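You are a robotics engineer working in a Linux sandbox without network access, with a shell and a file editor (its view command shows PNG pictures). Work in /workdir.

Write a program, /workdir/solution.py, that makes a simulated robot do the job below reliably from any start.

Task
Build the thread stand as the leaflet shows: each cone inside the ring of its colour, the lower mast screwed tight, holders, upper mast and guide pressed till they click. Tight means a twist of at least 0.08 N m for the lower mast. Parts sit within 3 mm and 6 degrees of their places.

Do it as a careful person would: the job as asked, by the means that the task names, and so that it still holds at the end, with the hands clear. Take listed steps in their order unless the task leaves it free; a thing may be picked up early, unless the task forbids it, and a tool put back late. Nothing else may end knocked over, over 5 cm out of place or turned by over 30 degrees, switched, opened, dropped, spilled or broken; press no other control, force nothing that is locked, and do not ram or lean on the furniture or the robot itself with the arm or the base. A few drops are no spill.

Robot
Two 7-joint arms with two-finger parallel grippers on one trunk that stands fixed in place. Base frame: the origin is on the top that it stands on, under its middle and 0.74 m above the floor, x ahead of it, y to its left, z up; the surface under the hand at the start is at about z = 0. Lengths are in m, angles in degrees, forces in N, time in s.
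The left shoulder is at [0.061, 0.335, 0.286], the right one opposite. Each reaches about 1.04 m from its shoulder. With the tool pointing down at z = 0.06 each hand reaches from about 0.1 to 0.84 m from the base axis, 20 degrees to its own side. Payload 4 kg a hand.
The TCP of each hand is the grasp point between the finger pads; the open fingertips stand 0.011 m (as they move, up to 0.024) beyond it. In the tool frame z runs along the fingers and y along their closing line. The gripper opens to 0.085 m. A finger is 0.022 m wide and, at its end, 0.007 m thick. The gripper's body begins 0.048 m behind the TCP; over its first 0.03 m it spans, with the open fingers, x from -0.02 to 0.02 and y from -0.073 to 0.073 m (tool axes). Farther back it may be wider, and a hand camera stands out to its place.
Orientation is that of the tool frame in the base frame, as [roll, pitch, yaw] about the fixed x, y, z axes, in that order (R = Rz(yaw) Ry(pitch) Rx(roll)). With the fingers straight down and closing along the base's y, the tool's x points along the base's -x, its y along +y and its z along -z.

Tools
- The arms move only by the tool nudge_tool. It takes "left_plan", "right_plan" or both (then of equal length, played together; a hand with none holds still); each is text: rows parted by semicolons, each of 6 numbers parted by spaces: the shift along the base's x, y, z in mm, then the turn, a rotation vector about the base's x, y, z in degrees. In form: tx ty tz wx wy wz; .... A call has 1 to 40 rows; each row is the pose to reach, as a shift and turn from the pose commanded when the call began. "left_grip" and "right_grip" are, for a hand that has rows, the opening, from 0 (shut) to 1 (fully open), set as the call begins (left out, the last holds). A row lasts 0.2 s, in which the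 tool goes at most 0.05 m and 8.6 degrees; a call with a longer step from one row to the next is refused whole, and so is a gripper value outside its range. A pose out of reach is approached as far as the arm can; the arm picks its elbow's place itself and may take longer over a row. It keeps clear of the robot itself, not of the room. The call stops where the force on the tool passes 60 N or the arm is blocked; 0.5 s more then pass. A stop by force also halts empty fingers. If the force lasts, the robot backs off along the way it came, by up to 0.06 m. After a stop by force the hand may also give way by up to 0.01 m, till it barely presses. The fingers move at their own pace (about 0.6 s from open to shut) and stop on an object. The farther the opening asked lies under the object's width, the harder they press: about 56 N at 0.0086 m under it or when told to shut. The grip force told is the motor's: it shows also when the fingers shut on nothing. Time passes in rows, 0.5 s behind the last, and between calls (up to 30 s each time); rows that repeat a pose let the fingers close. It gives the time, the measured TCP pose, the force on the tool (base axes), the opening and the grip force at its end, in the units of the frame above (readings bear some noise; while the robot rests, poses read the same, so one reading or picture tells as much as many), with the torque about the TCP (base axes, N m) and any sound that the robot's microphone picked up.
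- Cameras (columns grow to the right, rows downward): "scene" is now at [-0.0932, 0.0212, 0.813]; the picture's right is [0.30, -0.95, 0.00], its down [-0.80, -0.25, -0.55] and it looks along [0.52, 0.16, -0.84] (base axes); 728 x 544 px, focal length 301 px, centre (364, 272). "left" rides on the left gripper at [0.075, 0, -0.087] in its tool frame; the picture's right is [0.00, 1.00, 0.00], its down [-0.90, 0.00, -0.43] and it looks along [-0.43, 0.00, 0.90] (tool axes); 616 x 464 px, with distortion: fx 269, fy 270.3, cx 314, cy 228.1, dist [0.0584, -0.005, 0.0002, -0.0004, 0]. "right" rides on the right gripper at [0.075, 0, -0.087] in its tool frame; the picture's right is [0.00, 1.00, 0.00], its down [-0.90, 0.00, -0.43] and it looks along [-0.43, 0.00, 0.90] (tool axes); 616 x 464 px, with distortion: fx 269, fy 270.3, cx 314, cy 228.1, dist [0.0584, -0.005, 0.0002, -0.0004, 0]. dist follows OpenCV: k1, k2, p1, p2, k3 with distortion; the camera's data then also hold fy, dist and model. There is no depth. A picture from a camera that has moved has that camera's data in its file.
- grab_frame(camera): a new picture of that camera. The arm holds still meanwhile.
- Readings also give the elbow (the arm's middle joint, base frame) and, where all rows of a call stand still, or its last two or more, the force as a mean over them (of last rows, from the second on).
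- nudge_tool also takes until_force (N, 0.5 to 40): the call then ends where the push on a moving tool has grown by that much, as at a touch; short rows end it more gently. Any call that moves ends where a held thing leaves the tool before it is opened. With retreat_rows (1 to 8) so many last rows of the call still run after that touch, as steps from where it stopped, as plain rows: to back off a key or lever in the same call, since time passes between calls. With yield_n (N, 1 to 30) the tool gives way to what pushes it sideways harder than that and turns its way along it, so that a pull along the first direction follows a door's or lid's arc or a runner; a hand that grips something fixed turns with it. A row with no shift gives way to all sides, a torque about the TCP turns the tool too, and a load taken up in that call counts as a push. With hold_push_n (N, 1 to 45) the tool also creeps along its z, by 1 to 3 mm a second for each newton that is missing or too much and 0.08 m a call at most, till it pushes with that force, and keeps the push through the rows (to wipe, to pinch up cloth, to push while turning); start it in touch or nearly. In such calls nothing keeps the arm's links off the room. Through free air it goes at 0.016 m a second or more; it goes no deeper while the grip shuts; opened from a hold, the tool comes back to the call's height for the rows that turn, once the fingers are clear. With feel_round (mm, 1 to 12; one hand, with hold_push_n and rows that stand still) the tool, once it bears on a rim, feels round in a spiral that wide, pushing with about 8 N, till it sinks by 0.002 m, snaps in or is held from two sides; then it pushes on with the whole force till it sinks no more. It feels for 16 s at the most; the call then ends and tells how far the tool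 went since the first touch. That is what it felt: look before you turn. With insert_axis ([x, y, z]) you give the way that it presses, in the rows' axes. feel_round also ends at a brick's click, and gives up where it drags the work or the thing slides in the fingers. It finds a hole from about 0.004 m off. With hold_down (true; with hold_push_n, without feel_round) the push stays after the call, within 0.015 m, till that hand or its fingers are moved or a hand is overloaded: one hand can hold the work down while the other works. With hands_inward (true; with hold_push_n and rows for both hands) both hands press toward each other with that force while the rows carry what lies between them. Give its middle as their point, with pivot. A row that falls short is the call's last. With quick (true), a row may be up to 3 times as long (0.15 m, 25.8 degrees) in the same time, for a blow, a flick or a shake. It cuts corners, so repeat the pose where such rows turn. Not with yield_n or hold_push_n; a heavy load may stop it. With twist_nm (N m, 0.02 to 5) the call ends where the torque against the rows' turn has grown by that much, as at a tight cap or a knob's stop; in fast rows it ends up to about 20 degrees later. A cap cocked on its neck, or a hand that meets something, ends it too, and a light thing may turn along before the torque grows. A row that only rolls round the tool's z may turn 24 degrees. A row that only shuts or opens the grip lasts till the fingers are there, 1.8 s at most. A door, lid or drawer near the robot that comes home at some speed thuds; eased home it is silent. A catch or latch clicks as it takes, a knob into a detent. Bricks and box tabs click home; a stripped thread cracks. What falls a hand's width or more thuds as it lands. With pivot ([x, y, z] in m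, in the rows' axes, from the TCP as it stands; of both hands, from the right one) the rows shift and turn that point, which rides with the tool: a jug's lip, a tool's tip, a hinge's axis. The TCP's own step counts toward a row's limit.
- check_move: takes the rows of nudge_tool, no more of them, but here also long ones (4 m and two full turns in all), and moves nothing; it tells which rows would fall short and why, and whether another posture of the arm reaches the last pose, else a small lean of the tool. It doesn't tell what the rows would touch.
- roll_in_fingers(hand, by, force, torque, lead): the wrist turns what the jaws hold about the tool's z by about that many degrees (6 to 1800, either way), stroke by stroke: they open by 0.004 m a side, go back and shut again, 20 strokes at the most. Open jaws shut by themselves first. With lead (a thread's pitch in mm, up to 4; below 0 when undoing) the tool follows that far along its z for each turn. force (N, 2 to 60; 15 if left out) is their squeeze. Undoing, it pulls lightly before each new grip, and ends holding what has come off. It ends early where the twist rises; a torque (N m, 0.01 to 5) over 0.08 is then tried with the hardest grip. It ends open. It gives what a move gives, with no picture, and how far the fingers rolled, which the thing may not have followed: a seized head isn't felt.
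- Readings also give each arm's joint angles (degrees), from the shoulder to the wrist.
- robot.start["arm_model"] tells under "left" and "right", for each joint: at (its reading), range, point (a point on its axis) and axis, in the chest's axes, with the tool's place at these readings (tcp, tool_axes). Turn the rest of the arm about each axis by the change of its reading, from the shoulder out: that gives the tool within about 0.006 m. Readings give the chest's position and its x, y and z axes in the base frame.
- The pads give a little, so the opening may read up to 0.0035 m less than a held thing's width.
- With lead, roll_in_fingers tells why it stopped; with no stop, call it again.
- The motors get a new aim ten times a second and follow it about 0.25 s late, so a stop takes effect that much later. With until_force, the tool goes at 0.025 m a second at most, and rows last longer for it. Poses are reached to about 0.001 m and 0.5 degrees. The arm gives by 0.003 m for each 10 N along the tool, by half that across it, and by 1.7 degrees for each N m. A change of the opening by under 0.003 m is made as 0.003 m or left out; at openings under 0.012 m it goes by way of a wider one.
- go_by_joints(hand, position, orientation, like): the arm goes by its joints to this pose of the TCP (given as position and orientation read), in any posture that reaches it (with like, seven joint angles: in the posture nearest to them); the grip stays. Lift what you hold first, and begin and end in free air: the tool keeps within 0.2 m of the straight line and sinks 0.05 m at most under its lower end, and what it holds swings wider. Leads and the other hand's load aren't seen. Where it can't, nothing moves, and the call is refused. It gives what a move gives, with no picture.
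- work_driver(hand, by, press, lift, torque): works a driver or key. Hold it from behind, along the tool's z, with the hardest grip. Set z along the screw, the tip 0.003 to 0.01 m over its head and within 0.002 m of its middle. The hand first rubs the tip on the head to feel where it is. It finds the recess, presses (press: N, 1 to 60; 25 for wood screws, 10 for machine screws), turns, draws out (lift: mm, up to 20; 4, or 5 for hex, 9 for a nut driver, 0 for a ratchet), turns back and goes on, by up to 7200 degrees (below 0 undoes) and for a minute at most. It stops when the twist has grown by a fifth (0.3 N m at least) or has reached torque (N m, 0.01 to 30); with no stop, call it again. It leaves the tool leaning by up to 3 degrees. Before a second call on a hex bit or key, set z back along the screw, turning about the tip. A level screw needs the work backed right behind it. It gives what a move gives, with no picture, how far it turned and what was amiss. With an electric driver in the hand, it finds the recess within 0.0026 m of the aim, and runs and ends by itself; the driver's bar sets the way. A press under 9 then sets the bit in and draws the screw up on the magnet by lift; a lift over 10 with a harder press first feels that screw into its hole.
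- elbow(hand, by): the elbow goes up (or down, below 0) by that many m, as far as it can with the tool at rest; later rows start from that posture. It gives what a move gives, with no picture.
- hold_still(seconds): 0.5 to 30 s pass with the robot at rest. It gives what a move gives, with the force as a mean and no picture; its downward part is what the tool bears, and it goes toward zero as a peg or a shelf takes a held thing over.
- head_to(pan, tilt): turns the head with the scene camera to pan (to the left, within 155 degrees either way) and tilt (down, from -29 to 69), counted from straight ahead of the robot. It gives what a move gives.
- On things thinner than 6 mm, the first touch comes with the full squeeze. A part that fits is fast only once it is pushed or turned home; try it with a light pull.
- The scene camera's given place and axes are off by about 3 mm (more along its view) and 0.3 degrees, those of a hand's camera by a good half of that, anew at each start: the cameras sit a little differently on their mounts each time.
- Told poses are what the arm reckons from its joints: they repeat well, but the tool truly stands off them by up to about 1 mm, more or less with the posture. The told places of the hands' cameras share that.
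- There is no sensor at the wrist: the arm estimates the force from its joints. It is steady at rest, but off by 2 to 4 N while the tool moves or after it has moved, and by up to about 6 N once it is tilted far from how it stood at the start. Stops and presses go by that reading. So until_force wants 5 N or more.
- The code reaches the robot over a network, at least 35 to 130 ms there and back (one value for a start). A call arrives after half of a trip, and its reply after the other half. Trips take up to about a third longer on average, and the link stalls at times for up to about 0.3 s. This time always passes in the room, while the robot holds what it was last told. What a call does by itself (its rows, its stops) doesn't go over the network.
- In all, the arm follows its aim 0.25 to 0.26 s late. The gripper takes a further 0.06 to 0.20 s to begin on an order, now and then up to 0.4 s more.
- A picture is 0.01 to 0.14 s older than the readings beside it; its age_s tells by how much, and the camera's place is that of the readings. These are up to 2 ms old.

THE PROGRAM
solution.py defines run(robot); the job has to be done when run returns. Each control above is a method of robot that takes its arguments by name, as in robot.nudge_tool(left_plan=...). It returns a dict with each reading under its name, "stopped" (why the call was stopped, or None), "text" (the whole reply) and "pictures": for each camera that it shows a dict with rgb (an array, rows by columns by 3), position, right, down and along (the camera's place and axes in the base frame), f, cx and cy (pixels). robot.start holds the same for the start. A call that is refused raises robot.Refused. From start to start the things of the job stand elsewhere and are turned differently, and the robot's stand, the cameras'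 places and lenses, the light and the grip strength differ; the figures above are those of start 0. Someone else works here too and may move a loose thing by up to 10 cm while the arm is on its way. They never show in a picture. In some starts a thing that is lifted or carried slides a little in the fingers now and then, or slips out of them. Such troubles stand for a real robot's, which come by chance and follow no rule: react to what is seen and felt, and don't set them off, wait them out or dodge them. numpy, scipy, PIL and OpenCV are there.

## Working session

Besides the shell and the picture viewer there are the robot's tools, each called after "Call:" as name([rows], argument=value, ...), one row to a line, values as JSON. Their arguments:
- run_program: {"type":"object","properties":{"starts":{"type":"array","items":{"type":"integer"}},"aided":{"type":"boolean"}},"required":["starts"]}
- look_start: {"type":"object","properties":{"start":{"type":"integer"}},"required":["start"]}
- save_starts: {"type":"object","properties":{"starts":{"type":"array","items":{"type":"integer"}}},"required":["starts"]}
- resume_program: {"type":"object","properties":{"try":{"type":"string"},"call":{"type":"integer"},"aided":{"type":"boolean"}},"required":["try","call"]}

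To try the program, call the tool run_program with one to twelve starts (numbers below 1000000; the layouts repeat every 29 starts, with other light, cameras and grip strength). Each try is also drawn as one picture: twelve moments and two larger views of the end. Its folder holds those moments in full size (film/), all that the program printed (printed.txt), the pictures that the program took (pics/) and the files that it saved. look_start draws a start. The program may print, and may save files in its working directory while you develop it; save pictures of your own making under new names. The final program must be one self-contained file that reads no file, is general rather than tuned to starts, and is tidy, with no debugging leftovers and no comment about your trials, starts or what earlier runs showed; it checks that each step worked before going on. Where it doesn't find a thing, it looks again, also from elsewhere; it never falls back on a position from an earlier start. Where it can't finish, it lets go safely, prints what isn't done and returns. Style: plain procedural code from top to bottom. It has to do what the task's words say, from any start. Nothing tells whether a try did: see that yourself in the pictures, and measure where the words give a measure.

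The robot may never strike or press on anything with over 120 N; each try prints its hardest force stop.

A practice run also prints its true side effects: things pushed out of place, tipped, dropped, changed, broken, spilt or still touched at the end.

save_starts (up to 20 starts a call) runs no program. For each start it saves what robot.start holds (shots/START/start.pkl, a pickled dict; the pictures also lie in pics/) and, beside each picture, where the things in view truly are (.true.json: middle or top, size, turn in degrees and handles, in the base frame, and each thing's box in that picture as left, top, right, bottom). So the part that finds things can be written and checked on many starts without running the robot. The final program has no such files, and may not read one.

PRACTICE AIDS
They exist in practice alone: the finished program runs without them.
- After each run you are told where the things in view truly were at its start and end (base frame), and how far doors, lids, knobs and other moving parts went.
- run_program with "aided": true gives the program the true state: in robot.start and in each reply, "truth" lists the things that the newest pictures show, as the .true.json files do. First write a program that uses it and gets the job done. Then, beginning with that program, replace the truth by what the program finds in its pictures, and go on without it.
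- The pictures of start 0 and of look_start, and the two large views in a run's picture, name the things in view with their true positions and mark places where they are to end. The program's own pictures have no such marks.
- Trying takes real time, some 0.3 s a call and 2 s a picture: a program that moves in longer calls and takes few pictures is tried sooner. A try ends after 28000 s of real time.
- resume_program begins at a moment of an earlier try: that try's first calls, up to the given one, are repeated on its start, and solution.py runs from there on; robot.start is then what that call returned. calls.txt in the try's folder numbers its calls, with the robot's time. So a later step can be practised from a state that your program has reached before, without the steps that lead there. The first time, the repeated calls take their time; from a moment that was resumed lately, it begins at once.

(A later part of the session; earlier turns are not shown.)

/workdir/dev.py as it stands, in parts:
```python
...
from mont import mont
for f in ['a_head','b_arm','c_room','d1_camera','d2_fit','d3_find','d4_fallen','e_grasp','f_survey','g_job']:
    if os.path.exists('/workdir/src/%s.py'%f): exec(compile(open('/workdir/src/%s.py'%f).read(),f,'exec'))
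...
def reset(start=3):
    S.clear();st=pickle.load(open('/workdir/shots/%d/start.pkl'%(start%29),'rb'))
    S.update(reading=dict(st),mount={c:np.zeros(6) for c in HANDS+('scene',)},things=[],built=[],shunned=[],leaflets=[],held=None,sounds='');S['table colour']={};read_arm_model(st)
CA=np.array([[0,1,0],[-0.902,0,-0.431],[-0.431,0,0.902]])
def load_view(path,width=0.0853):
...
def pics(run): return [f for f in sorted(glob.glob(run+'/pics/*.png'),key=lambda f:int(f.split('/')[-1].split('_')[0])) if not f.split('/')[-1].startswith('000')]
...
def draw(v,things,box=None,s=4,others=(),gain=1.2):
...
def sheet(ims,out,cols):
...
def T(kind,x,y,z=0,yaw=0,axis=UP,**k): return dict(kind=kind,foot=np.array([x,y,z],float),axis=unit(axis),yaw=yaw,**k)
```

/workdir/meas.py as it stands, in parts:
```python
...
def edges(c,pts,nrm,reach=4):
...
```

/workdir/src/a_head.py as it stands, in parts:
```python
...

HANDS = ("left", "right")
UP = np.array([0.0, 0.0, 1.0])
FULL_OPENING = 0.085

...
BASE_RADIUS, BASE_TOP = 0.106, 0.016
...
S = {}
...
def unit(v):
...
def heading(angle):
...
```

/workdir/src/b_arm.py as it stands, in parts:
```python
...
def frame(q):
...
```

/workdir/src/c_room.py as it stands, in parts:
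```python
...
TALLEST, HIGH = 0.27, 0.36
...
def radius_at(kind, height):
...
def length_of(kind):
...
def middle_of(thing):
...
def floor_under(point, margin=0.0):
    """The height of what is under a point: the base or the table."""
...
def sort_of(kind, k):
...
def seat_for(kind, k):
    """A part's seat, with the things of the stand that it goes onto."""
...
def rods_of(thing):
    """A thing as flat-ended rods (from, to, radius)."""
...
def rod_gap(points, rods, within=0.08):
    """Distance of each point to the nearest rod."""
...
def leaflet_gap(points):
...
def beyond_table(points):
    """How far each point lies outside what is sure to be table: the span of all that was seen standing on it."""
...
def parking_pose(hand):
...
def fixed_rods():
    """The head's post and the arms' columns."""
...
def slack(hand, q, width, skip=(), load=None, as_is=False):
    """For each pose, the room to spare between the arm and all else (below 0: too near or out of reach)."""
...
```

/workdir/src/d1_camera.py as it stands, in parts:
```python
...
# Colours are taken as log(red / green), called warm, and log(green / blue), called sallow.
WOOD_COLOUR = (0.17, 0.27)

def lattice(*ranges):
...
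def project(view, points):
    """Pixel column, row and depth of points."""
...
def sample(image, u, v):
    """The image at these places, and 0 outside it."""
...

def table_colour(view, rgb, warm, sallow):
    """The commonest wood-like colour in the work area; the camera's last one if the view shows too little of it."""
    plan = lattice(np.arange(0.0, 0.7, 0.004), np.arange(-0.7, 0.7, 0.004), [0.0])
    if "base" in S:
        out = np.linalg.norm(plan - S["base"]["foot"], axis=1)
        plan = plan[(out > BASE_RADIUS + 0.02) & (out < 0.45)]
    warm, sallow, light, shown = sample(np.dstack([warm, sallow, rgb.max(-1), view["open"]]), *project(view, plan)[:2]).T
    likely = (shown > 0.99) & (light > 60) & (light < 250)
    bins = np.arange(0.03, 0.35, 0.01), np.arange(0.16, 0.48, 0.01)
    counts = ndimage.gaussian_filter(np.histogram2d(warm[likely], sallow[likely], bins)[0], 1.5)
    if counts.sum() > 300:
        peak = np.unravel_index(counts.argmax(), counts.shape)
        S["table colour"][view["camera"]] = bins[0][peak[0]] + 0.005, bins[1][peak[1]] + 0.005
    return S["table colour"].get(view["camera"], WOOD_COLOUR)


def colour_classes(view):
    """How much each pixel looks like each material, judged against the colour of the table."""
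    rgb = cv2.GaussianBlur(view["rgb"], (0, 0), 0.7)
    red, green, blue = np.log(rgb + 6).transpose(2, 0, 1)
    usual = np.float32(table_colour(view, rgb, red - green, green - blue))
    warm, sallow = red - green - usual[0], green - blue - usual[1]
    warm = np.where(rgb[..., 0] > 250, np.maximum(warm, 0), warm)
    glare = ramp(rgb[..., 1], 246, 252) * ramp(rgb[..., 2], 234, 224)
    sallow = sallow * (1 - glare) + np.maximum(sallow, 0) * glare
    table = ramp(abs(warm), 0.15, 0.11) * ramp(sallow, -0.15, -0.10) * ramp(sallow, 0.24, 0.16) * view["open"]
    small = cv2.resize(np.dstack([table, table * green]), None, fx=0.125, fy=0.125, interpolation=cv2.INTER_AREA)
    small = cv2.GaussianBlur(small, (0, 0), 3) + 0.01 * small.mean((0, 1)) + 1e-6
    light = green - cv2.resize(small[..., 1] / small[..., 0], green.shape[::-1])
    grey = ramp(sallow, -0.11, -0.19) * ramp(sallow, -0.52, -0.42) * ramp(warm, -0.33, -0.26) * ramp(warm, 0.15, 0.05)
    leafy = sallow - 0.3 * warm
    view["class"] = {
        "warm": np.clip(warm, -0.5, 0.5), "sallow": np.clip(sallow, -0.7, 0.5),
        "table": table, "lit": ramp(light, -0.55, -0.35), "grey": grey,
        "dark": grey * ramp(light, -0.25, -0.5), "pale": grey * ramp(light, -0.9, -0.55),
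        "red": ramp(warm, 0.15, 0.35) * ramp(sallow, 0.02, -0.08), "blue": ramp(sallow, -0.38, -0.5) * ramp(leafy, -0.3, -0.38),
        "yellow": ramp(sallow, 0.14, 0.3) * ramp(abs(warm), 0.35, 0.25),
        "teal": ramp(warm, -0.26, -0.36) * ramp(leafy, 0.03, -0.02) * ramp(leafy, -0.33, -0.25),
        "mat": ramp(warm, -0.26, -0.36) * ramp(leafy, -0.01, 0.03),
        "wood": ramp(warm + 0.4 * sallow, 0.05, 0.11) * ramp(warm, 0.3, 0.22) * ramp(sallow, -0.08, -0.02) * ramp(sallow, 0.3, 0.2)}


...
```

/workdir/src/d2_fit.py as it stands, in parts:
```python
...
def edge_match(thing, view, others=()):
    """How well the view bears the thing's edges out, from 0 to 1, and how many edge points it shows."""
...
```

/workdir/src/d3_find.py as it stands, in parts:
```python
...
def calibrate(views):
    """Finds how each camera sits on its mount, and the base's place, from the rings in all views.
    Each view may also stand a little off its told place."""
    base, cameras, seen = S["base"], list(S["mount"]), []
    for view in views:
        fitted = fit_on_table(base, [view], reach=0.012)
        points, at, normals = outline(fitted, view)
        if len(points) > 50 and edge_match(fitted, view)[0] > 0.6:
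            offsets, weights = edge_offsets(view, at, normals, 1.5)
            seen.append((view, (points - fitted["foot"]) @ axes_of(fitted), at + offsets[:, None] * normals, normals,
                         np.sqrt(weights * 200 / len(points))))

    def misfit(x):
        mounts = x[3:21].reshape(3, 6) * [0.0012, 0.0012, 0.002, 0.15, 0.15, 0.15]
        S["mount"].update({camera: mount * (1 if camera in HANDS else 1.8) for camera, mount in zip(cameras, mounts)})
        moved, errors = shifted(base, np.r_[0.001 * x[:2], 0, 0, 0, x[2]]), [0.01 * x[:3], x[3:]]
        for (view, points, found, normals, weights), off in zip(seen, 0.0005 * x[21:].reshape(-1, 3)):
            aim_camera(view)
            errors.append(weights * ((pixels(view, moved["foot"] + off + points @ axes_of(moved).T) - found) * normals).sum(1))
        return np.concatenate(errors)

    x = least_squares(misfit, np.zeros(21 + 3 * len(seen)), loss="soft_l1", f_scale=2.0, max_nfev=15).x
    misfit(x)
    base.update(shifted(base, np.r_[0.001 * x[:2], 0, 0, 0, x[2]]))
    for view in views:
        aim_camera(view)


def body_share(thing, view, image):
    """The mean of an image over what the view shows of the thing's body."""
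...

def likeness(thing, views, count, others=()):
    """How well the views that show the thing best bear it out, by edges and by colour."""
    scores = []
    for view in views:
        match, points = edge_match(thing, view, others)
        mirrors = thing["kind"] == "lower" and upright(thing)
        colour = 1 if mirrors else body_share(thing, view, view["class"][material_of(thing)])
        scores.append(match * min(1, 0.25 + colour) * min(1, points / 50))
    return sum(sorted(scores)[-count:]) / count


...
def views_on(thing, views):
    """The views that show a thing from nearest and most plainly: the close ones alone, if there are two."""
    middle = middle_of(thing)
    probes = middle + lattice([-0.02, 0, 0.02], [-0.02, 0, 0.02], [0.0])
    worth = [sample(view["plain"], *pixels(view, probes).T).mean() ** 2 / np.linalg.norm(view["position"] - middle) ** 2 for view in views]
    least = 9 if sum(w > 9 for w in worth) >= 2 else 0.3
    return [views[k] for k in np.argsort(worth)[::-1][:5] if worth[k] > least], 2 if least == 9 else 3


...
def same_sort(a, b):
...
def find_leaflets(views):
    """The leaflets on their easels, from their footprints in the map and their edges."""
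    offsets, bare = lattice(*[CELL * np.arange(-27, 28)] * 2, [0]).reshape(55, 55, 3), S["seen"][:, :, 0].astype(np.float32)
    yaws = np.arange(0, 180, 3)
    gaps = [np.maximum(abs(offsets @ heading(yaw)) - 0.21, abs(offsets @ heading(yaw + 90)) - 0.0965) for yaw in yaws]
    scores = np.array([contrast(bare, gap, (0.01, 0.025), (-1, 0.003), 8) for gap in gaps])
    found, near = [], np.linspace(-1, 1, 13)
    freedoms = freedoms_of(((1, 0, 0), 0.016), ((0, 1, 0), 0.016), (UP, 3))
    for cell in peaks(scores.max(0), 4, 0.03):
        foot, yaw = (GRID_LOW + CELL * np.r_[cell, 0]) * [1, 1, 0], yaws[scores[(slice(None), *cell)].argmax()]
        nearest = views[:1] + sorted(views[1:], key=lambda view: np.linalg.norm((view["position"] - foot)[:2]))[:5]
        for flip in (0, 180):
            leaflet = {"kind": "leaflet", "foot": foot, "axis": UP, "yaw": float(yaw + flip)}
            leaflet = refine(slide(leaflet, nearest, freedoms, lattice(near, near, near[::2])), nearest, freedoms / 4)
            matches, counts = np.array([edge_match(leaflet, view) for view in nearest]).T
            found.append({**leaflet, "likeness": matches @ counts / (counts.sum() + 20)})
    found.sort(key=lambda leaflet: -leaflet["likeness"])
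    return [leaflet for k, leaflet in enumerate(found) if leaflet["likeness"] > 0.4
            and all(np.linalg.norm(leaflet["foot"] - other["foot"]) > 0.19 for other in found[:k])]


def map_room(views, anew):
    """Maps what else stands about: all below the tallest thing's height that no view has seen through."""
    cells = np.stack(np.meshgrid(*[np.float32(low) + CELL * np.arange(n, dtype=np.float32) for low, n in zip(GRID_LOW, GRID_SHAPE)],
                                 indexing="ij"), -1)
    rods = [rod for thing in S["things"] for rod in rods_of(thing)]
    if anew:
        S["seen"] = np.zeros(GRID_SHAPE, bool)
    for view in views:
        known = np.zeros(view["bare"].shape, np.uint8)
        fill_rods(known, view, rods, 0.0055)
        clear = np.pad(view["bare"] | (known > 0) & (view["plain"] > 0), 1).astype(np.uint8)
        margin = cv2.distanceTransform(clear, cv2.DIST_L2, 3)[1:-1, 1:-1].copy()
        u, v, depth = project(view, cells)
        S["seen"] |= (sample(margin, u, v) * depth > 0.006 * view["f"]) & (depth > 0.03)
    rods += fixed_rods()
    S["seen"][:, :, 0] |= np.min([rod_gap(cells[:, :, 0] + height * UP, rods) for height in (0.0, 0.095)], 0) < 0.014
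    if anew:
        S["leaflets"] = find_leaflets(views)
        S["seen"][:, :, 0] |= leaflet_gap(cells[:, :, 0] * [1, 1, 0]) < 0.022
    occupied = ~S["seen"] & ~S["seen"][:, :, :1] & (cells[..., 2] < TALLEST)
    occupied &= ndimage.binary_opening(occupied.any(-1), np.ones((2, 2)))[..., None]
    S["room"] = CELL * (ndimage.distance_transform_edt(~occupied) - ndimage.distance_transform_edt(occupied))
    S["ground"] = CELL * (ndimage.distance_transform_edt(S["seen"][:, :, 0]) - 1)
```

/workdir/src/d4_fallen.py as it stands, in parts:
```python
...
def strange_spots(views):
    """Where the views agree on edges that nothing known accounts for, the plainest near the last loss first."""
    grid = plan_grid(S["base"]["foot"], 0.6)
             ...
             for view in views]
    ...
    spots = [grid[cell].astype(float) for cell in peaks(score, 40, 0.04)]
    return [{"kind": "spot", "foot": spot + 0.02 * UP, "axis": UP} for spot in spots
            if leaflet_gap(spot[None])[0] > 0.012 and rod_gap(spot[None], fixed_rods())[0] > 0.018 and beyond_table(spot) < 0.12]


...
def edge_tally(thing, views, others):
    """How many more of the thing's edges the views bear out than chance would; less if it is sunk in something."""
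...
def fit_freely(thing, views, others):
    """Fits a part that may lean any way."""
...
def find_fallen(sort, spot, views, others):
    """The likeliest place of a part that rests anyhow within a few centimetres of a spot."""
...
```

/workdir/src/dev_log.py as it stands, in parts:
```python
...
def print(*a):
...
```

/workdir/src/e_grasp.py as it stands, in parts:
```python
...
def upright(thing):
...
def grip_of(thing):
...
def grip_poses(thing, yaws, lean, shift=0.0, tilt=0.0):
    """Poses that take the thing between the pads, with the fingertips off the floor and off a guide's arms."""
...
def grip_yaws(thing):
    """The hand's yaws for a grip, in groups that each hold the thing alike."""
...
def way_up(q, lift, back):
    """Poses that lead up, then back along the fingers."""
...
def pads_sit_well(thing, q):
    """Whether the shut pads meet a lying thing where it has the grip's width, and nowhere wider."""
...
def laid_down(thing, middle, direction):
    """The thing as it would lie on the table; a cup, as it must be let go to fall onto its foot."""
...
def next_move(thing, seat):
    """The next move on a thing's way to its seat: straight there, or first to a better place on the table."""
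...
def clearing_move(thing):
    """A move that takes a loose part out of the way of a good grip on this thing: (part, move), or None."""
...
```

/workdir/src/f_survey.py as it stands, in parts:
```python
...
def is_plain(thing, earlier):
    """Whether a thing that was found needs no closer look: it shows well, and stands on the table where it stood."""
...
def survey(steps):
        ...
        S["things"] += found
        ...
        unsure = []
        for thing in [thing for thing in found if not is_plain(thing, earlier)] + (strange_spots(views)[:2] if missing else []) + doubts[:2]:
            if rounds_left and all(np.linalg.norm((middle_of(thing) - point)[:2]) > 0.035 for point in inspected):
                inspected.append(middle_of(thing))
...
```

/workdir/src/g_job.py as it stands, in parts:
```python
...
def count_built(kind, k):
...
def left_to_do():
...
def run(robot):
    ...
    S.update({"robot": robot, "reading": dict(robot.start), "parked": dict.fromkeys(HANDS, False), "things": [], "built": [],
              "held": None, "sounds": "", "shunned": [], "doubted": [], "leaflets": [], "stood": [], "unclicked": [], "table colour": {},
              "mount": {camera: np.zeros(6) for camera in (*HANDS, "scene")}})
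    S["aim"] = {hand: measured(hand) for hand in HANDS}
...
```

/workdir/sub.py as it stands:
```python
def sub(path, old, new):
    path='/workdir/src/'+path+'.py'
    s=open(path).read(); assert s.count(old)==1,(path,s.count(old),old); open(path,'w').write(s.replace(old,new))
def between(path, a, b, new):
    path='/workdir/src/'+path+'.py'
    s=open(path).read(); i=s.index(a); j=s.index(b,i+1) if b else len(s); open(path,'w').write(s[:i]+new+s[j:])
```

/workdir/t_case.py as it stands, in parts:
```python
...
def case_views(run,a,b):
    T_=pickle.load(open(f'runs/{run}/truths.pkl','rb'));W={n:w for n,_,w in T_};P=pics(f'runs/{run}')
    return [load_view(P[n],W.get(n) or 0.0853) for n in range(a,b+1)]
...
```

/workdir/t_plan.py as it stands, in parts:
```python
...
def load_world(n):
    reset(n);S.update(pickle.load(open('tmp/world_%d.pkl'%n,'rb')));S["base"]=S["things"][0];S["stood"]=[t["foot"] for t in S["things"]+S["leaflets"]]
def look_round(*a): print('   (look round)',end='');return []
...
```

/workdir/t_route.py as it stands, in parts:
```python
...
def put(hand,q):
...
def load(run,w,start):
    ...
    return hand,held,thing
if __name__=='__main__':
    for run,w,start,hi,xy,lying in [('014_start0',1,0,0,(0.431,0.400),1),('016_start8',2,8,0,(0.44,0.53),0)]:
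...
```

View /workdir/tmp/a.png

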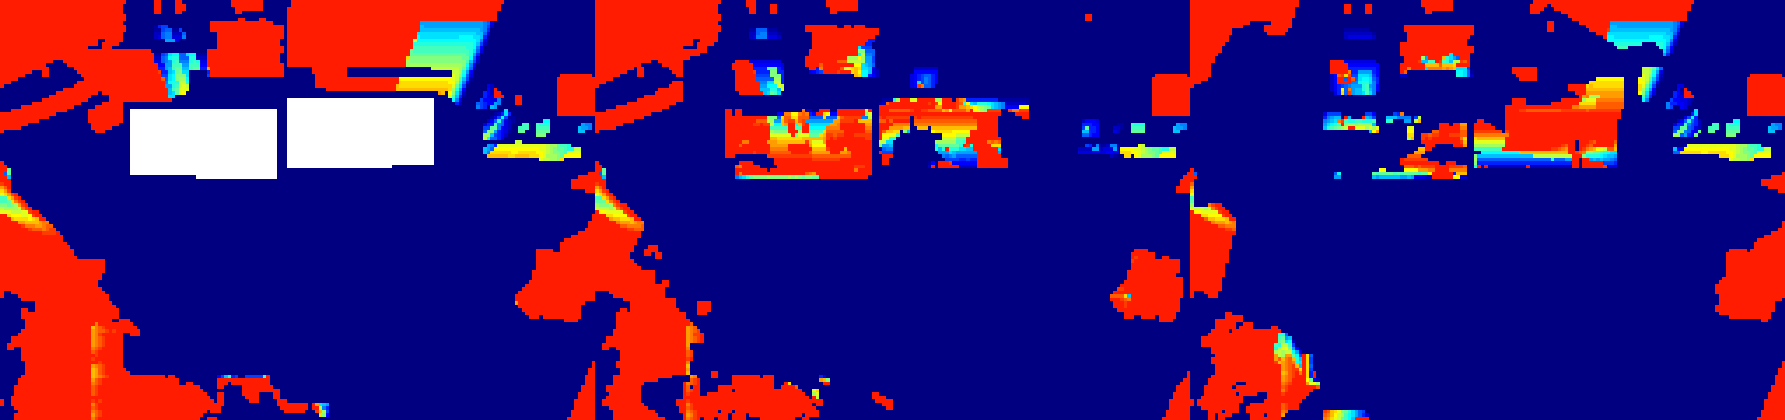

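```bash
cd /workdir && cat > q.py <<'E'
from sub import *
between('d1_camera','def table_colour(','def colour_classes','''def table_colour(view, rgb, warm, sallow):
    """The commonest colour in the work area that is near to what this camera has shown of the table so far."""
    plan = lattice(np.arange(0.0, 0.7, 0.004), np.arange(-0.7, 0.7, 0.004), [0.0])
    if "base" in S:
        out = np.linalg.norm(plan - S["base"]["foot"], axis=1)
        plan = plan[(out > BASE_RADIUS + 0.02) & (out < 0.45)]
    warm, sallow, light, shown = sample(np.dstack([warm, sallow, rgb.max(-1), view["open"]]), *project(view, plan)[:2]).T
    likely = (shown > 0.99) & (light > 60) & (light < 250)
    earlier = S["table colours"][view["camera"]]
    usual = np.median(earlier or [WOOD_COLOUR], 0)
    steps = 0.01 * (np.arange(-7, 8) if len(earlier) >= 3 else np.arange(-15, 16))
    counts = ndimage.gaussian_filter(np.histogram2d(warm[likely] - usual[0], sallow[likely] - usual[1], [steps, steps])[0], 1.5)
    peak = np.array(np.unravel_index(counts.argmax(), counts.shape))
    if counts.sum() < 300 or peak.min() == 0 or peak.max() == len(counts) - 1:
        return usual
    earlier.append(usual + steps[peak] + 0.005)
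    return earlier[-1]


''')
sub('d1_camera','WOOD_COLOUR = (0.17, 0.27)','WOOD_COLOUR = (0.18, 0.31)')
sub('g_job','''"unclicked": [], "table colour": {},
              "mount": {camera: np.zeros(6) for camera in (*HANDS, "scene")}})''','''"unclicked": [],
              "mount": {camera: np.zeros(6) for camera in CAMERAS}, "table colours": {camera: [] for camera in CAMERAS}})''')
sub('a_head','''HANDS = ("left", "right")
''','''HANDS = ("left", "right")
CAMERAS = (*HANDS, "scene")
''')
sub('d3_find','base, cameras, seen = S["base"], list(S["mount"]), []','base, seen = S["base"], []')
sub('d3_find','zip(cameras, mounts)','zip(CAMERAS, mounts)')
sub('d3_find','''    """The leaflets on their easels, from their footprints in the map and their edges."""''','''    """The leaflets on their easels that are not yet known, from their footprints in the map and their edges."""''')
sub('d3_find','''> 0.19 for other in found[:k])]''','''> 0.19 for other in found[:k] + S["leaflets"])]''')
sub('d3_find','''        S["leaflets"] = find_leaflets(views)
''','''        S["leaflets"] += find_leaflets([view for view in views if view["position"][2] > HIGH])
''')
sub('d4_fallen','''    return [{"kind": "spot", "foot": spot + 0.02 * UP, "axis": UP} for spot in spots
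            if leaflet_gap(spot[None])[0] > 0.012 and rod_gap(spot[None], fixed_rods())[0] > 0.018 and beyond_table(spot) < 0.12]
''','''    return [{"kind": "spot", "foot": spot + 0.02 * UP, "axis": UP} for spot in spots]


def may_be_there(thing):
    """Whether a part could have come to rest where this one is thought to be."""
    middle = middle_of(thing)[None]
    return (leaflet_gap(middle * [1, 1, 0])[0] > 0.005 and rod_gap(middle, fixed_rods())[0] > 0.012 and beyond_table(middle)[0] < 0.15
            and middle[0, 2] < (0.2 if floor_under(middle[0], 0.02) else 0.07))
''')
sub('f_survey','''        for thing in [thing for thing in found if not is_plain(thing, earlier)] + (strange_spots(views)[:2] if missing else []) + doubts[:2]:
''','''        spots, doubts = ([thing for thing in things if may_be_there(thing)][:2] for things in (strange_spots(views) if missing else [], doubts))
        for thing in [thing for thing in found if not is_plain(thing, earlier)] + spots + doubts:
''')
E
python3 q.py; sed -i "s/S\['table colour'\]={}/S['table colours']={c:[] for c in CAMERAS}/" dev.py; cat t_fall.py | head -30; cat > q.py <<'E'
from t_route import *
run='024_start32'
load(run,2,32);TR=pickle.load(open(f'runs/{run}/truths.pkl','rb'));fs=pics('runs/'+run)
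vs=[load_view(f) for f in fs[31:48]];print([f[-14:] for f in fs[31:48]])
spot=T('spot',0.322,-0.162,0.02);near=views_on(spot,vs)[0][:4];print([v['path'][-14:] for v in near])
others=[t for t in S['things']]
t0=time.time();f=find_fallen({'kind':'lower'},middle_of(spot),near,others);print(middle_of(f),f['axis'],f['likeness'],time.time()-t0)
print([x for x in TR[40][1] if 'lower' in x['name']])
best=None
for yaw in (44,224,134,314):
    ax=unit(heading(yaw)-0.07*UP);g=T('lower',*(np.array([0.340,-0.183,0.025])-ax*0.0494),axis=ax);g=fit_freely(g,near,others)
    print(yaw,middle_of(g),likeness(g,near,3,others),[np.round(edge_match(g,v,others),2) for v in near],[round(body_share(g,v,v['class']['grey']),2) for v in near],edge_tally(g,near,others))
    if best is None or edge_tally(g,near,others)>edge_tally(best,near,others): best=g
sheet([draw(v,[f],s=2,others=others) for v in near]+[draw(v,[best],s=2,others=others) for v in near],'tmp/a.png',4)
E
python3 q.py
```

```text
from t_case import *
CASES=[('019_start14',4,97,119,(.319,-.012,.045),'cup',67),('019_start15',2,38,47,(.284,.22,.017),'cup',23),('019_start16',4,95,131,(.313,-.105,.03),'cup',17),('019_start17',2,59,95,(.215,-.049,.026),'lower',93),('019_start19',2,20,49,(.402,.16,.066),'lower',0)]
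def setup(c):
    run,w,a,b,p,kind,tilt=c;load(run,w,int(run[9:]));vs=case_views(run,a,b);p=np.array(p)
    S['things']=[t for t in S['things'] if not(t['kind']==kind and np.linalg.norm(middle_of(t)-p)<0.045 and 'entry' not in t)]
    return vs,p
['/152_scene.png', 's/156_left.png', 's/159_left.png', '/168_right.png', '/171_right.png', '/174_right.png', '/177_right.png', '/181_right.png', '/185_right.png', '/188_right.png', '/191_right.png', '/194_right.png', '/198_right.png', 's/206_left.png', 's/210_left.png', 's/213_left.png', 's/217_left.png']
['/177_right.png', '/181_right.png']
[ 0.3397 -0.1823  0.0261] [ 0.7113 -0.7013 -0.0469] 0.3346358142002308 3.895477294921875
[{'name': 'lower mast', 'centre': [0.34, -0.183, 0.025], 'size': [0.025, 0.025, 0.099], 'yaw': 44.0, 'tilt': 94, 'foot_top_z': [0.006, 0.045]}]
44 [ 0.3434 -0.182   0.0252] 0.05748889405948302 [array([  0.14, 117.  ]), array([ 0.09, 88.  ])] [0.47, 0.55] -50.95917236782043
224 [ 0.34   -0.1866  0.0253] 0.056695595340905146 [array([ 0.14, 98.  ]), array([  0.1, 104. ])] [0.44, 0.51] -55.09941132100161
134 [ 0.3437 -0.1814  0.0253] 0.24285536662389784 [array([  0.32, 125.  ]), array([ 0.41, 75.  ])] [0.77, 0.86] 0.7753600448348497
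314 [ 0.3398 -0.1823  0.0258] 0.3624907457121931 [array([  0.58, 119.  ]), array([ 0.5, 76. ])] [0.92, 0.97] 39.49342876292558
```

View /workdir/tmp/a.png

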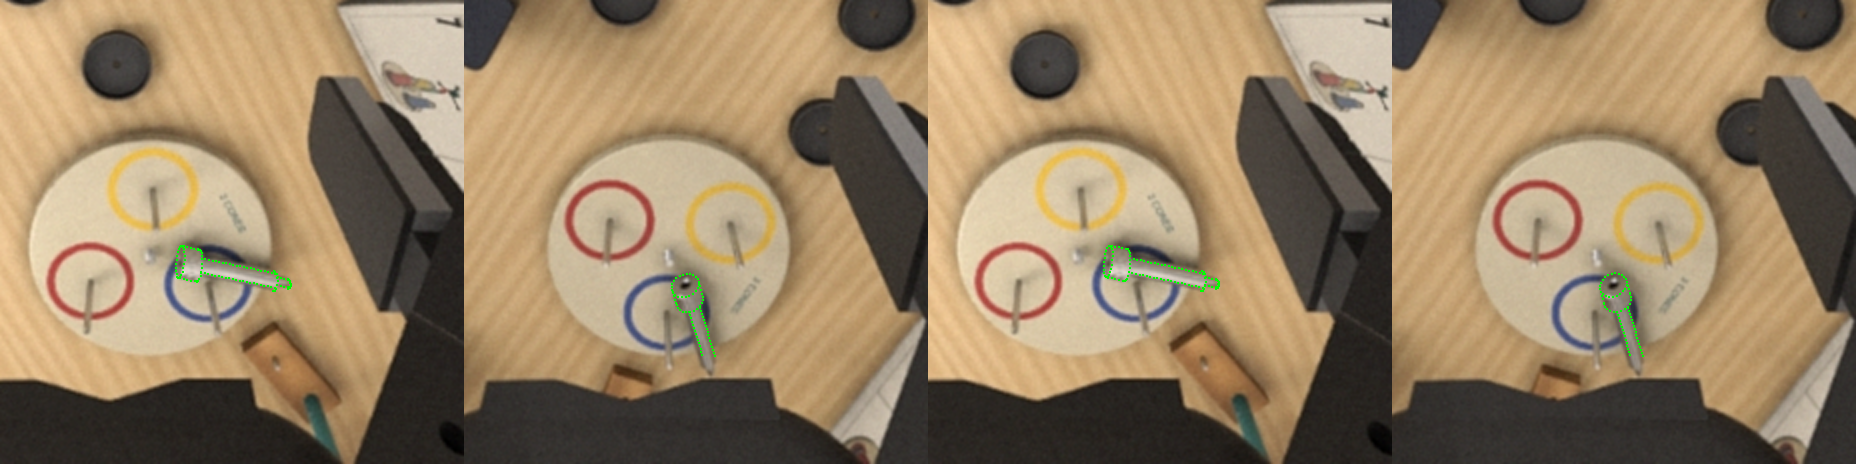

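```bash
cd /workdir && cat > q.py <<'E'
from sub import *
sub('d3_find','''    worth = [sample(view["plain"], *pixels''','''    mask = "open" if floor_under(middle, 0.03) else "plain"
    worth = [sample(view[mask], *pixels''')
E
python3 q.py; for r in 38 43 48; do echo == $r; grep -v "locate\|  hold\|  stand\|  sink\|SEATED\|pics\|press\|snap\|roll_in" runs/024_start$r/log.txt | cut -c1-170 | grep -v "PLAN.*seat\|on purpose\|close looks" | tail -32; done
```

```text
== 38
 413 #229 SURVEY cpu 60 MB 685 13 of 13 leaflets 2 []
 623 #271    * nudge_tool None thud 
 629 #273 DROP cup [560 196 149] from base 166
 724 #322 SURVEY cpu 22 MB 685 12 of 12 leaflets 2 []
 799 #360 DROP cup [399 210 109] from base 60
 887 #407 SURVEY cpu 19 MB 685 11 of 11 leaflets 2 []
 928 #426 DROP cup [522 139 83] from base 122
1024 #475 SURVEY cpu 22 MB 685 10 of 10 leaflets 2 []
1024 #475 PLAN cup 2 left [498 131 40](10 40 0) [480 330 0] cpu 5
1126 #530 DROP holder [493 68 88] from base 124
1223 #577 SURVEY cpu 48 MB 685 9 of 9 leaflets 2 [('holder', 0.68, '[480 40 21]', 'lying')]
1223 #577    TRUTH cone holder [493 25 18] tilt 97 from base 155 found
1275 #588 PRINT Trouble: the holder is no longer where it was
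1383 #647 SURVEY cpu 70 MB 685 9 of 9 leaflets 2 [('holder', 0.74, '[480 40 20]', 'lying')]
1383 #647    TRUTH cone holder [493 25 18] tilt 97 from base 155 found
1474 #687 DROP holder [536 199 77] from base 145
1639 #787 SURVEY cpu 115 MB 760 8 of 8 leaflets 2 [('holder', 0.72, '[480 40 20]', 'lying'), ('holder', 0.65, '[413 154 35]', 'lying')]
1639 #787    TRUTH cone holder [493 25 18] tilt 97 from base 155 found
1639 #787    TRUTH cone holder [433 160 34] tilt 97 from base 34 found
1639 #787 PLAN holder 0 left [492 26 30](-49 -10 0) [460 330 19]lying cpu 4
1711 #809 PLAN holder 0 left [485 333 25](-2 45 0) [480 330 0] 
1836 #894 PRINT Trouble: no grip leaves room to move the holder
1930 #941 SURVEY cpu 29 MB 760 7 of 7 leaflets 2 [('holder', 0.59, '[415 155 35]', 'lying')]
1930 #941    TRUTH cone holder [434 161 33] tilt 97 from base 34 found
1930 #941 PRINT Trouble: no grip leaves room to move the holder
2071 #1014 SURVEY cpu 71 MB 760 7 of 7 leaflets 2 [('holder', 0.45, '[414 155 35]', 'lying')]
2071 #1014    TRUTH cone holder [434 161 33] tilt 97 from base 34 found
2071 #1014 PRINT Trouble: no grip leaves room to move the holder
2189 #1061 SURVEY cpu 39 MB 760 7 of 7 leaflets 2 [('holder', 0.62, '[415 155 35]', 'lying')]
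2189 #1061    TRUTH cone holder [434 161 33] tilt 97 from base 34 found
2189 #1061 PRINT Trouble: no grip leaves room to move the holder
2230 #1064 PRINT Not done: [('holder', 2), ('cone', 0), ('cone', 1), ('cone', 2), ('upper', 0), ('guide', 0)]
== 43
1406 #655    TRUTH cone holder [285 87 18] tilt 97 from base 142 found
1406 #655 PLAN holder 1 left [240 69 63](294 0 8) [420 110 0] 
1446 #664    * nudge_tool stopped in row 1 (left hand): the held thing left the tool; the commanded pose is now the measured one  
1451 #666 PRINT Trouble: the fingers did not shut on the holder as they should
1549 #724 SURVEY cpu 68 MB 684 8 of 8 leaflets 2 [('holder', 0.68, '[287 67 25]', 'lying'), ('holder', 0.6, '[248 47 10]', 'lying')]
1549 #724    TRUTH cone holder [244 57 28] tilt 33 from base 125 found
1549 #724    TRUTH cone holder [285 87 18] tilt 97 from base 142 found
1549 #724 PLAN holder 1 right [282 105 29](98 30 0) [410 100 0] 
1666 #769 PLAN holder 1 left [244 56 40](292 0 0) [180 120 0] 
1752 #810 DROP holder [278 -100 87] from base 52
1881 #892 SURVEY cpu 102 MB 690 7 of 7 leaflets 3 [('holder', 0.45, '[279 -99 18]', '')]
1960 #929 DROP cone [244 -167 74] from base 128
2056 #975 SURVEY cpu 37 MB 690 6 of 6 leaflets 2 [('cone', 0.64, '[245 -178 25]', 'lying')]
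2056 #975    TRUTH blue thread cone [224 -222 22] tilt 96 from base 186 found
2117 #1006    * nudge_tool None thud 
2123 #1008 DROP cone [265 -316 117] from base 266
2232 #1066 SURVEY cpu 45 MB 690 5 of 5 leaflets 2 [('cone', 0.72, '[245 -178 26]', 'lying')]
2232 #1066    TRUTH blue thread cone [224 -222 22] tilt 96 from base 186 found
2282 #1082    * nudge_tool stopped in row 4 (left hand): it sank and bears again, or is held from two sides; the commanded pose is now the measured one  
2294 #1086 PLAN cone 1 right [224 -221 29](64 20 0) [131 120 25]lying cpu 5
2342 #1108 PLAN cone 1 right [185 119 25](-0 45 0) [180 120 0] 
2396 #1142 DROP cone [289 -40 158] from base 18
2492 #1200 SURVEY cpu 56 MB 690 4 of 4 leaflets 2 [('cone', 0.55, '[287 -26 39]', 'lying')]
2492 #1200    TRUTH blue thread cone [248 2 37] tilt 96 from base 78 found
2584 #1238 PRINT Trouble: no grip leaves room to move the cone
2680 #1284 SURVEY cpu 29 MB 690 4 of 4 leaflets 2 [('cone', 0.57, '[289 -27 40]', 'lying')]
2680 #1284    TRUTH blue thread cone [248 2 37] tilt 96 from base 78 found
2680 #1284 PRINT Trouble: no grip leaves room to move the cone
2796 #1330 SURVEY cpu 29 MB 690 4 of 4 leaflets 2 [('cone', 0.63, '[288 -27 41]', 'lying')]
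2796 #1330    TRUTH blue thread cone [248 2 37] tilt 96 from base 78 found
2796 #1330 PRINT Trouble: no grip leaves room to move the cone
2831 #1333 PRINT Not done: [('cone', 1), ('upper', 0), ('guide', 0)]
== 48
 747 #327 DROP holder [381 163 83] from base 71
 841 #374 SURVEY cpu 45 MB 677 9 of 9 leaflets 2 [('holder', 0.65, '[511 264 20]', 'lying')]
 841 #374    TRUTH cone holder [494 254 18] tilt 97 from base 211 found
 943 #420 DROP holder [553 77 75] from base 204
1047 #479 SURVEY cpu 66 MB 677 8 of 8 leaflets 2 [('holder', 0.73, '[511 264 20]', 'lying')]
1047 #479    TRUTH cone holder [494 254 18] tilt 97 from base 210 found
1104 #500 PLAN holder 2 right [488 251 28](29 -55 -8) [480 270 0] 
1110 #502   WRIST right True [102.9, 62.9, 55.6, 98.8, 28.8, -2.3, -80.7] [454 237 114](29 -55 -8)
1172 #537 DROP holder [439 161 77] from base 107
1267 #584 SURVEY cpu 44 MB 677 7 of 7 leaflets 2 [('holder', 0.63, '[442 201 19]', 'lying')]
1267 #584    TRUTH cone holder [458 211 18] tilt 97 from base 154 found
1267 #584 PLAN holder 2 left [464 214 26](32 40 0) [480 270 0] 
1410 #653 DROP cone [240 98 78] from base 110
1505 #700 SURVEY cpu 32 MB 677 6 of 6 leaflets 2 [('cone', 0.56, '[205 57 26]', 'lying')]
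1505 #700    TRUTH blue thread cone [173 96 21] tilt 96 from base 178 found
1568 #733 DROP cone [228 252 73] from base 194
1682 #792 SURVEY cpu 44 MB 677 5 of 5 leaflets 2 [('cone', 0.67, '[205 57 26]', 'lying')]
1682 #792    TRUTH blue thread cone [173 96 21] tilt 96 from base 178 found
1734 #811 PLAN cone 1 right [174 94 30](129 -10 0) [431 270 25]lying cpu 5
1766 #829 PLAN cone 1 left [483 271 26](0 35 0) [480 270 0] 
1850 #883    * nudge_tool None thud 
1856 #885 DROP upper [236 -53 134] from base 191
1953 #932 SURVEY cpu 21 MB 677 3 of 3 leaflets 2 [('upper', 0.7, '[262 -64 8]', 'lying')]
1953 #932    TRUTH upper mast [219 -60 7] tilt 90 from base 207 found
2035 #970 PRINT Trouble: no grip leaves room to move the upper
2143 #1017 SURVEY cpu 20 MB 677 3 of 3 leaflets 2 [('upper', 0.71, '[262 -64 8]', 'lying')]
2143 #1017    TRUTH upper mast [219 -60 7] tilt 90 from base 208 found
2143 #1017 PRINT Trouble: no grip leaves room to move the upper
2258 #1064 SURVEY cpu 20 MB 677 3 of 3 leaflets 2 [('upper', 0.72, '[262 -64 8]', 'lying')]
2258 #1064    TRUTH upper mast [219 -60 7] tilt 90 from base 208 found
2258 #1064 PRINT Trouble: no grip leaves room to move the upper
2289 #1067 PRINT Not done: [('upper', 0), ('guide', 0)]
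```

```bash
cd /workdir && ls runs/024_start38/world*.pkl runs/024_start43/world*.pkl runs/024_start48/world*.pkl | wc -l; cat > q.py <<'E'
from t_route import *
ims=[]
for run,n,kind in (('024_start38',38,'holder'),('024_start43',43,'cone'),('024_start48',48,'upper')):
    w=len(glob.glob(f'runs/{run}/world*.pkl'));load(run,w,n)
    th=[t for t in S['things'] if t['kind']==kind and not upright(t)][0];width=grip_of(th)[2]
    res=[]
    for hand in HANDS:
      for play in (0.013,0.006):
        for lean in (0,-10,10,-20,20,-30,30,-45,45):
          for shift in (0,-0.03,-0.016,0.014,0.026,0.034):
            if shift and not pads_sit_well(th,grip_poses(th,grip_yaws(th)[0],lean,shift,0)[0]): continue
            for tilt in (0,8,-8,15,-15,25,-25,35,-35):
                q=grip_poses(th,np.concatenate(grip_yaws(th)),lean,shift,tilt)
                for back in (0,1):
                    way=way_up(q,0.06,0.045) if not back else np.stack([q-np.c_[b*frame(q)[...,2],0*q[:,:3]] for b in (0,0.02,0.04,0.07)])
                    s=slack(hand,way,width+play,[th]).min(0)
                    for k in range(2): res.append((round(s[k]*1000,1),hand,play,lean,shift,tilt,k,back,bool(pads_sit_well(th,q[k]))))
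    res.sort(reverse=True)
    print(run)
    for play in (0.013,0.006):
        print([r for r in res if r[2]==play and r[-1]][:4])
    fs=pics('runs/'+run)[-14:];vs=[load_view(f) for f in fs];ims.append(draw(views_on(th,vs)[0][0],[th],s=2))
sheet(ims,'tmp/a.png',3)
E
timeout 560 python3 q.py
```

```text
36
024_start38
[(np.float64(3.9), 'left', 0.013, 30, 0.026, -15, 0, 1, True), (np.float64(3.9), 'left', 0.013, 30, 0.026, -15, 0, 0, True), (np.float64(3.9), 'left', 0.013, -30, 0.026, 15, 1, 1, True), (np.float64(3.9), 'left', 0.013, -30, 0.026, 15, 1, 0, True)]
[(np.float64(3.9), 'left', 0.006, 30, 0.026, -15, 0, 1, True), (np.float64(3.9), 'left', 0.006, 30, 0.026, -15, 0, 0, True), (np.float64(3.9), 'left', 0.006, -30, 0.026, 15, 1, 1, True), (np.float64(3.9), 'left', 0.006, -30, 0.026, 15, 1, 0, True)]
024_start43
[]
[]
024_start48
[(np.float64(1.2), 'right', 0.013, -10, 0.034, -25, 1, 1, True), (np.float64(1.2), 'right', 0.013, -10, 0.034, -25, 1, 0, True), (np.float64(0.7), 'right', 0.013, -20, 0.034, -25, 1, 0, True), (np.float64(-2.0), 'right', 0.013, -10, 0.034, -15, 1, 1, True)]
[(np.float64(2.8), 'right', 0.006, -10, 0.034, -25, 1, 1, True), (np.float64(2.8), 'right', 0.006, -10, 0.034, -25, 1, 0, True), (np.float64(2.4), 'right', 0.006, -20, 0.034, -25, 1, 0, True), (np.float64(0.2), 'right', 0.006, -10, 0.034, -15, 1, 1, True)]
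```

View /workdir/tmp/a.png

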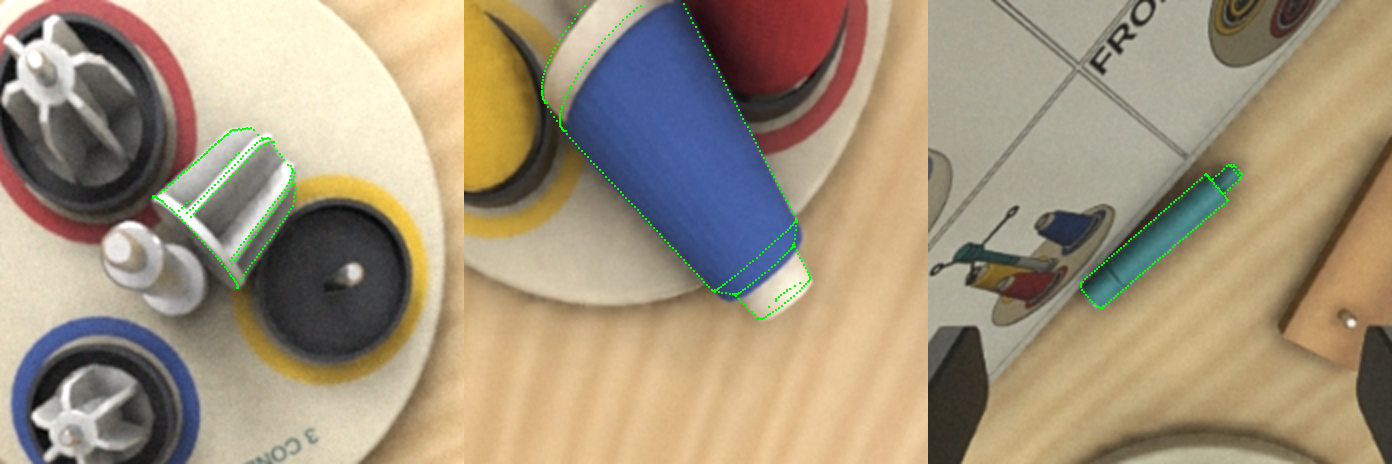

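```bash
cd /workdir && cat > t_rand.py <<'E'
from t_route import *
def world(n):
    reset(n);S.update(pickle.load(open('tmp/world_%d.pkl'%n,'rb')));S["base"]=S["things"][0];S["stood"]=[t["foot"] for t in S["things"]+S["leaflets"]]
    for h in HANDS: put(h,parking_pose(h))
def trial(seed):
    rng=np.random.default_rng(seed);n=[0,1,2,4,6,7,11,20,21,22,24,27][seed%12];world(n)
    steps=[s for s in left_to_do()];i=rng.choice([0,4,5,6,7,8,9,10]);
    for kind,k in steps[:i]:
        th=[t for t in S['things'] if 'entry' not in t and same_sort(t,sort_of(kind,k))][0]
        S['things']=[t for t in S['things'] if t is not th];count_built(kind,k)
    kind,k=steps[i];th=[t for t in S['things'] if 'entry' not in t and same_sort(t,sort_of(kind,k))][0]
    others=[r for t in S['things'] if t is not th for r in rods_of(t)]+fixed_rods()
    for _ in range(500):
        u=rng.uniform()**1.5;c=(middle_of(th)*(1-u)+u*seat_for(kind,k)['foot']+rng.normal(0,0.04,3))*[1,1,0]
        l=laid_down(th,c,rng.uniform(0,360));l['foot']=l['foot']+floor_under(c)*UP
        h=np.linspace(0.004,length_of(kind)-0.004,8);line=l['foot']+h[:,None]*l['axis']
        if (np.minimum(rod_gap(line,others),leaflet_gap(line))-radius_at(kind,h)).min()>-0.002: break
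    th.update(l);t0=time.time();seat=seat_for(kind,k)
    m=next_move(th,seat);cl=None if m else clearing_move(th)
    return seed,n,kind,'base' if floor_under(c) else '',('%.0f'%(m[0]*1000) if m else 'clear' if cl else 'NONE'),round(time.time()-t0)
if __name__=='__main__':
    R=[trial(s) for s in range(int(sys.argv[1]),int(sys.argv[2]))]
    print(len(R),'clear',sum(r[4]=='clear' for r in R),'cpu',sum(r[5] for r in R),[r for r in R if r[4]=='NONE'])
E
(timeout 570 python3 t_rand.py 0 45 > tmp/r1.txt 2>&1 & timeout 570 python3 t_rand.py 45 90 > tmp/r2.txt 2>&1; wait); cat tmp/r1.txt tmp/r2.txt
```

```text
45 clear 2 cpu 148 [(2, 2, 'cone', '', 'NONE', 5), (13, 1, 'upper', '', 'NONE', 9), (16, 6, 'cone', '', 'NONE', 5), (25, 1, 'cone', '', 'NONE', 5), (30, 11, 'lower', '', 'NONE', 5), (33, 22, 'upper', '', 'NONE', 9)]
45 clear 0 cpu 198 [(55, 20, 'upper', 'base', 'NONE', 9), (58, 24, 'cone', '', 'NONE', 4), (68, 21, 'holder', '', 'NONE', 7), (70, 24, 'cone', '', 'NONE', 5), (72, 0, 'upper', 'base', 'NONE', 10), (78, 11, 'cone', 'base', 'NONE', 6)]
```

```bash
cd /workdir && cp -r src tmp/src_bak6 && grep -n "grip_of\|LYING_GRIP\|VARIANTS\|pad_reach\|in_hand\|grip_poses" src/*.py t_plan.py | cut -c1-170
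```

```text
src/d3_find.py:249:                for guess in guesses(sort, lies, layers, grid, free) if not lies or sort["kind"] in LYING_GRIP else []:
src/dev_mech.py:12:    use(hand,th['foot']);w=grip_of(th)[2];wo=min(w+0.016,0.085)
src/dev_mech.py:23:        th['foot'][:2]=c[:2];q=grip_poses(th,[q[3]],q[4])[0];way=way_out(q)
src/dev_mech.py:28:    held=in_hand(th,*measured(hand));held['foot'][1]=0
src/e_grasp.py:9:LYING_GRIP = {"lower": (0.050, 0.010, 0.015), "upper": (0.040, 0.009, 0.015), "cone": (0.050, 0.012, 0.044),
src/e_grasp.py:16:VARIANTS = [(shift, tilt) for tilt in (0, 8, -8, 15, -15) for shift in (0.0, -0.016, 0.014, 0.026)]
src/e_grasp.py:25:def grip_of(thing):
src/e_grasp.py:26:    return GRIP[thing["kind"]] if upright(thing) else {**GRIP, **LYING_GRIP}[thing["kind"]]
src/e_grasp.py:29:def pad_reach(thing, lean):
src/e_grasp.py:31:    _, depth, width = grip_of(thing)
src/e_grasp.py:35:def grip_poses(thing, yaws, lean, shift=0.0, tilt=0.0):
src/e_grasp.py:37:    height, _, width = grip_of(thing)
src/e_grasp.py:40:    q[:, :3] = point - pad_reach(thing, lean) * frame(q)[..., 2]
src/e_grasp.py:59:def in_hand(thing, p, axes):
src/e_grasp.py:62:            "mark": axes.T @ axes_of(thing)[:, 0], "width": grip_of(thing)[2]}
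src/e_grasp.py:137:    width = grip_of(thing)[2]
src/e_grasp.py:143:def grips(thing, leans, skip, variants=VARIANTS[:1]):
src/e_grasp.py:148:        for shift, tilt in VARIANTS[:1] if upright(thing) or thing["kind"] not in LYING_GRIP else variants:
src/e_grasp.py:149:            q = grip_poses(thing, yaws, lean, shift, tilt)
src/e_grasp.py:152:            held = in_hand(thing, q[0, :3], frame(q[0]))
src/e_grasp.py:246:    first_grips = grips(thing, leans, skip, VARIANTS)
src/e_grasp.py:260:        first_grips = grips(thing, MOVE_LEANS, skip, VARIANTS)
src/e_grasp.py:275:    for hand, held, poses, worth in grips(thing, MOVE_LEANS, [thing] + loose, VARIANTS):
src/g_job.py:27:        return grip_poses(thing, [yaws[abs(yaws - q[3]).argmin()] if thing["kind"] in ("holder", "guide") else q[3]], q[4])[0]
src/g_job.py:28:    station = (q[:3] + pad_reach(was, q[4]) * frame(q)[:, 2] - was["foot"]) @ was["axis"]
src/g_job.py:30:    return grip_poses(thing, [yaw], q[4], station - grip_of(thing)[0], q[5])[0]
src/g_job.py:60:    width = grip_of(thing)[2]
src/g_job.py:89:    S["held"] = {**in_hand(thing, *measured(hand)), "hand": hand, "thing": thing}
t_plan.py:18:        q=poses[0];held=in_hand(thing,q[:3],frame(q));pl,w=placings(hand,held,goal,[thing])
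```

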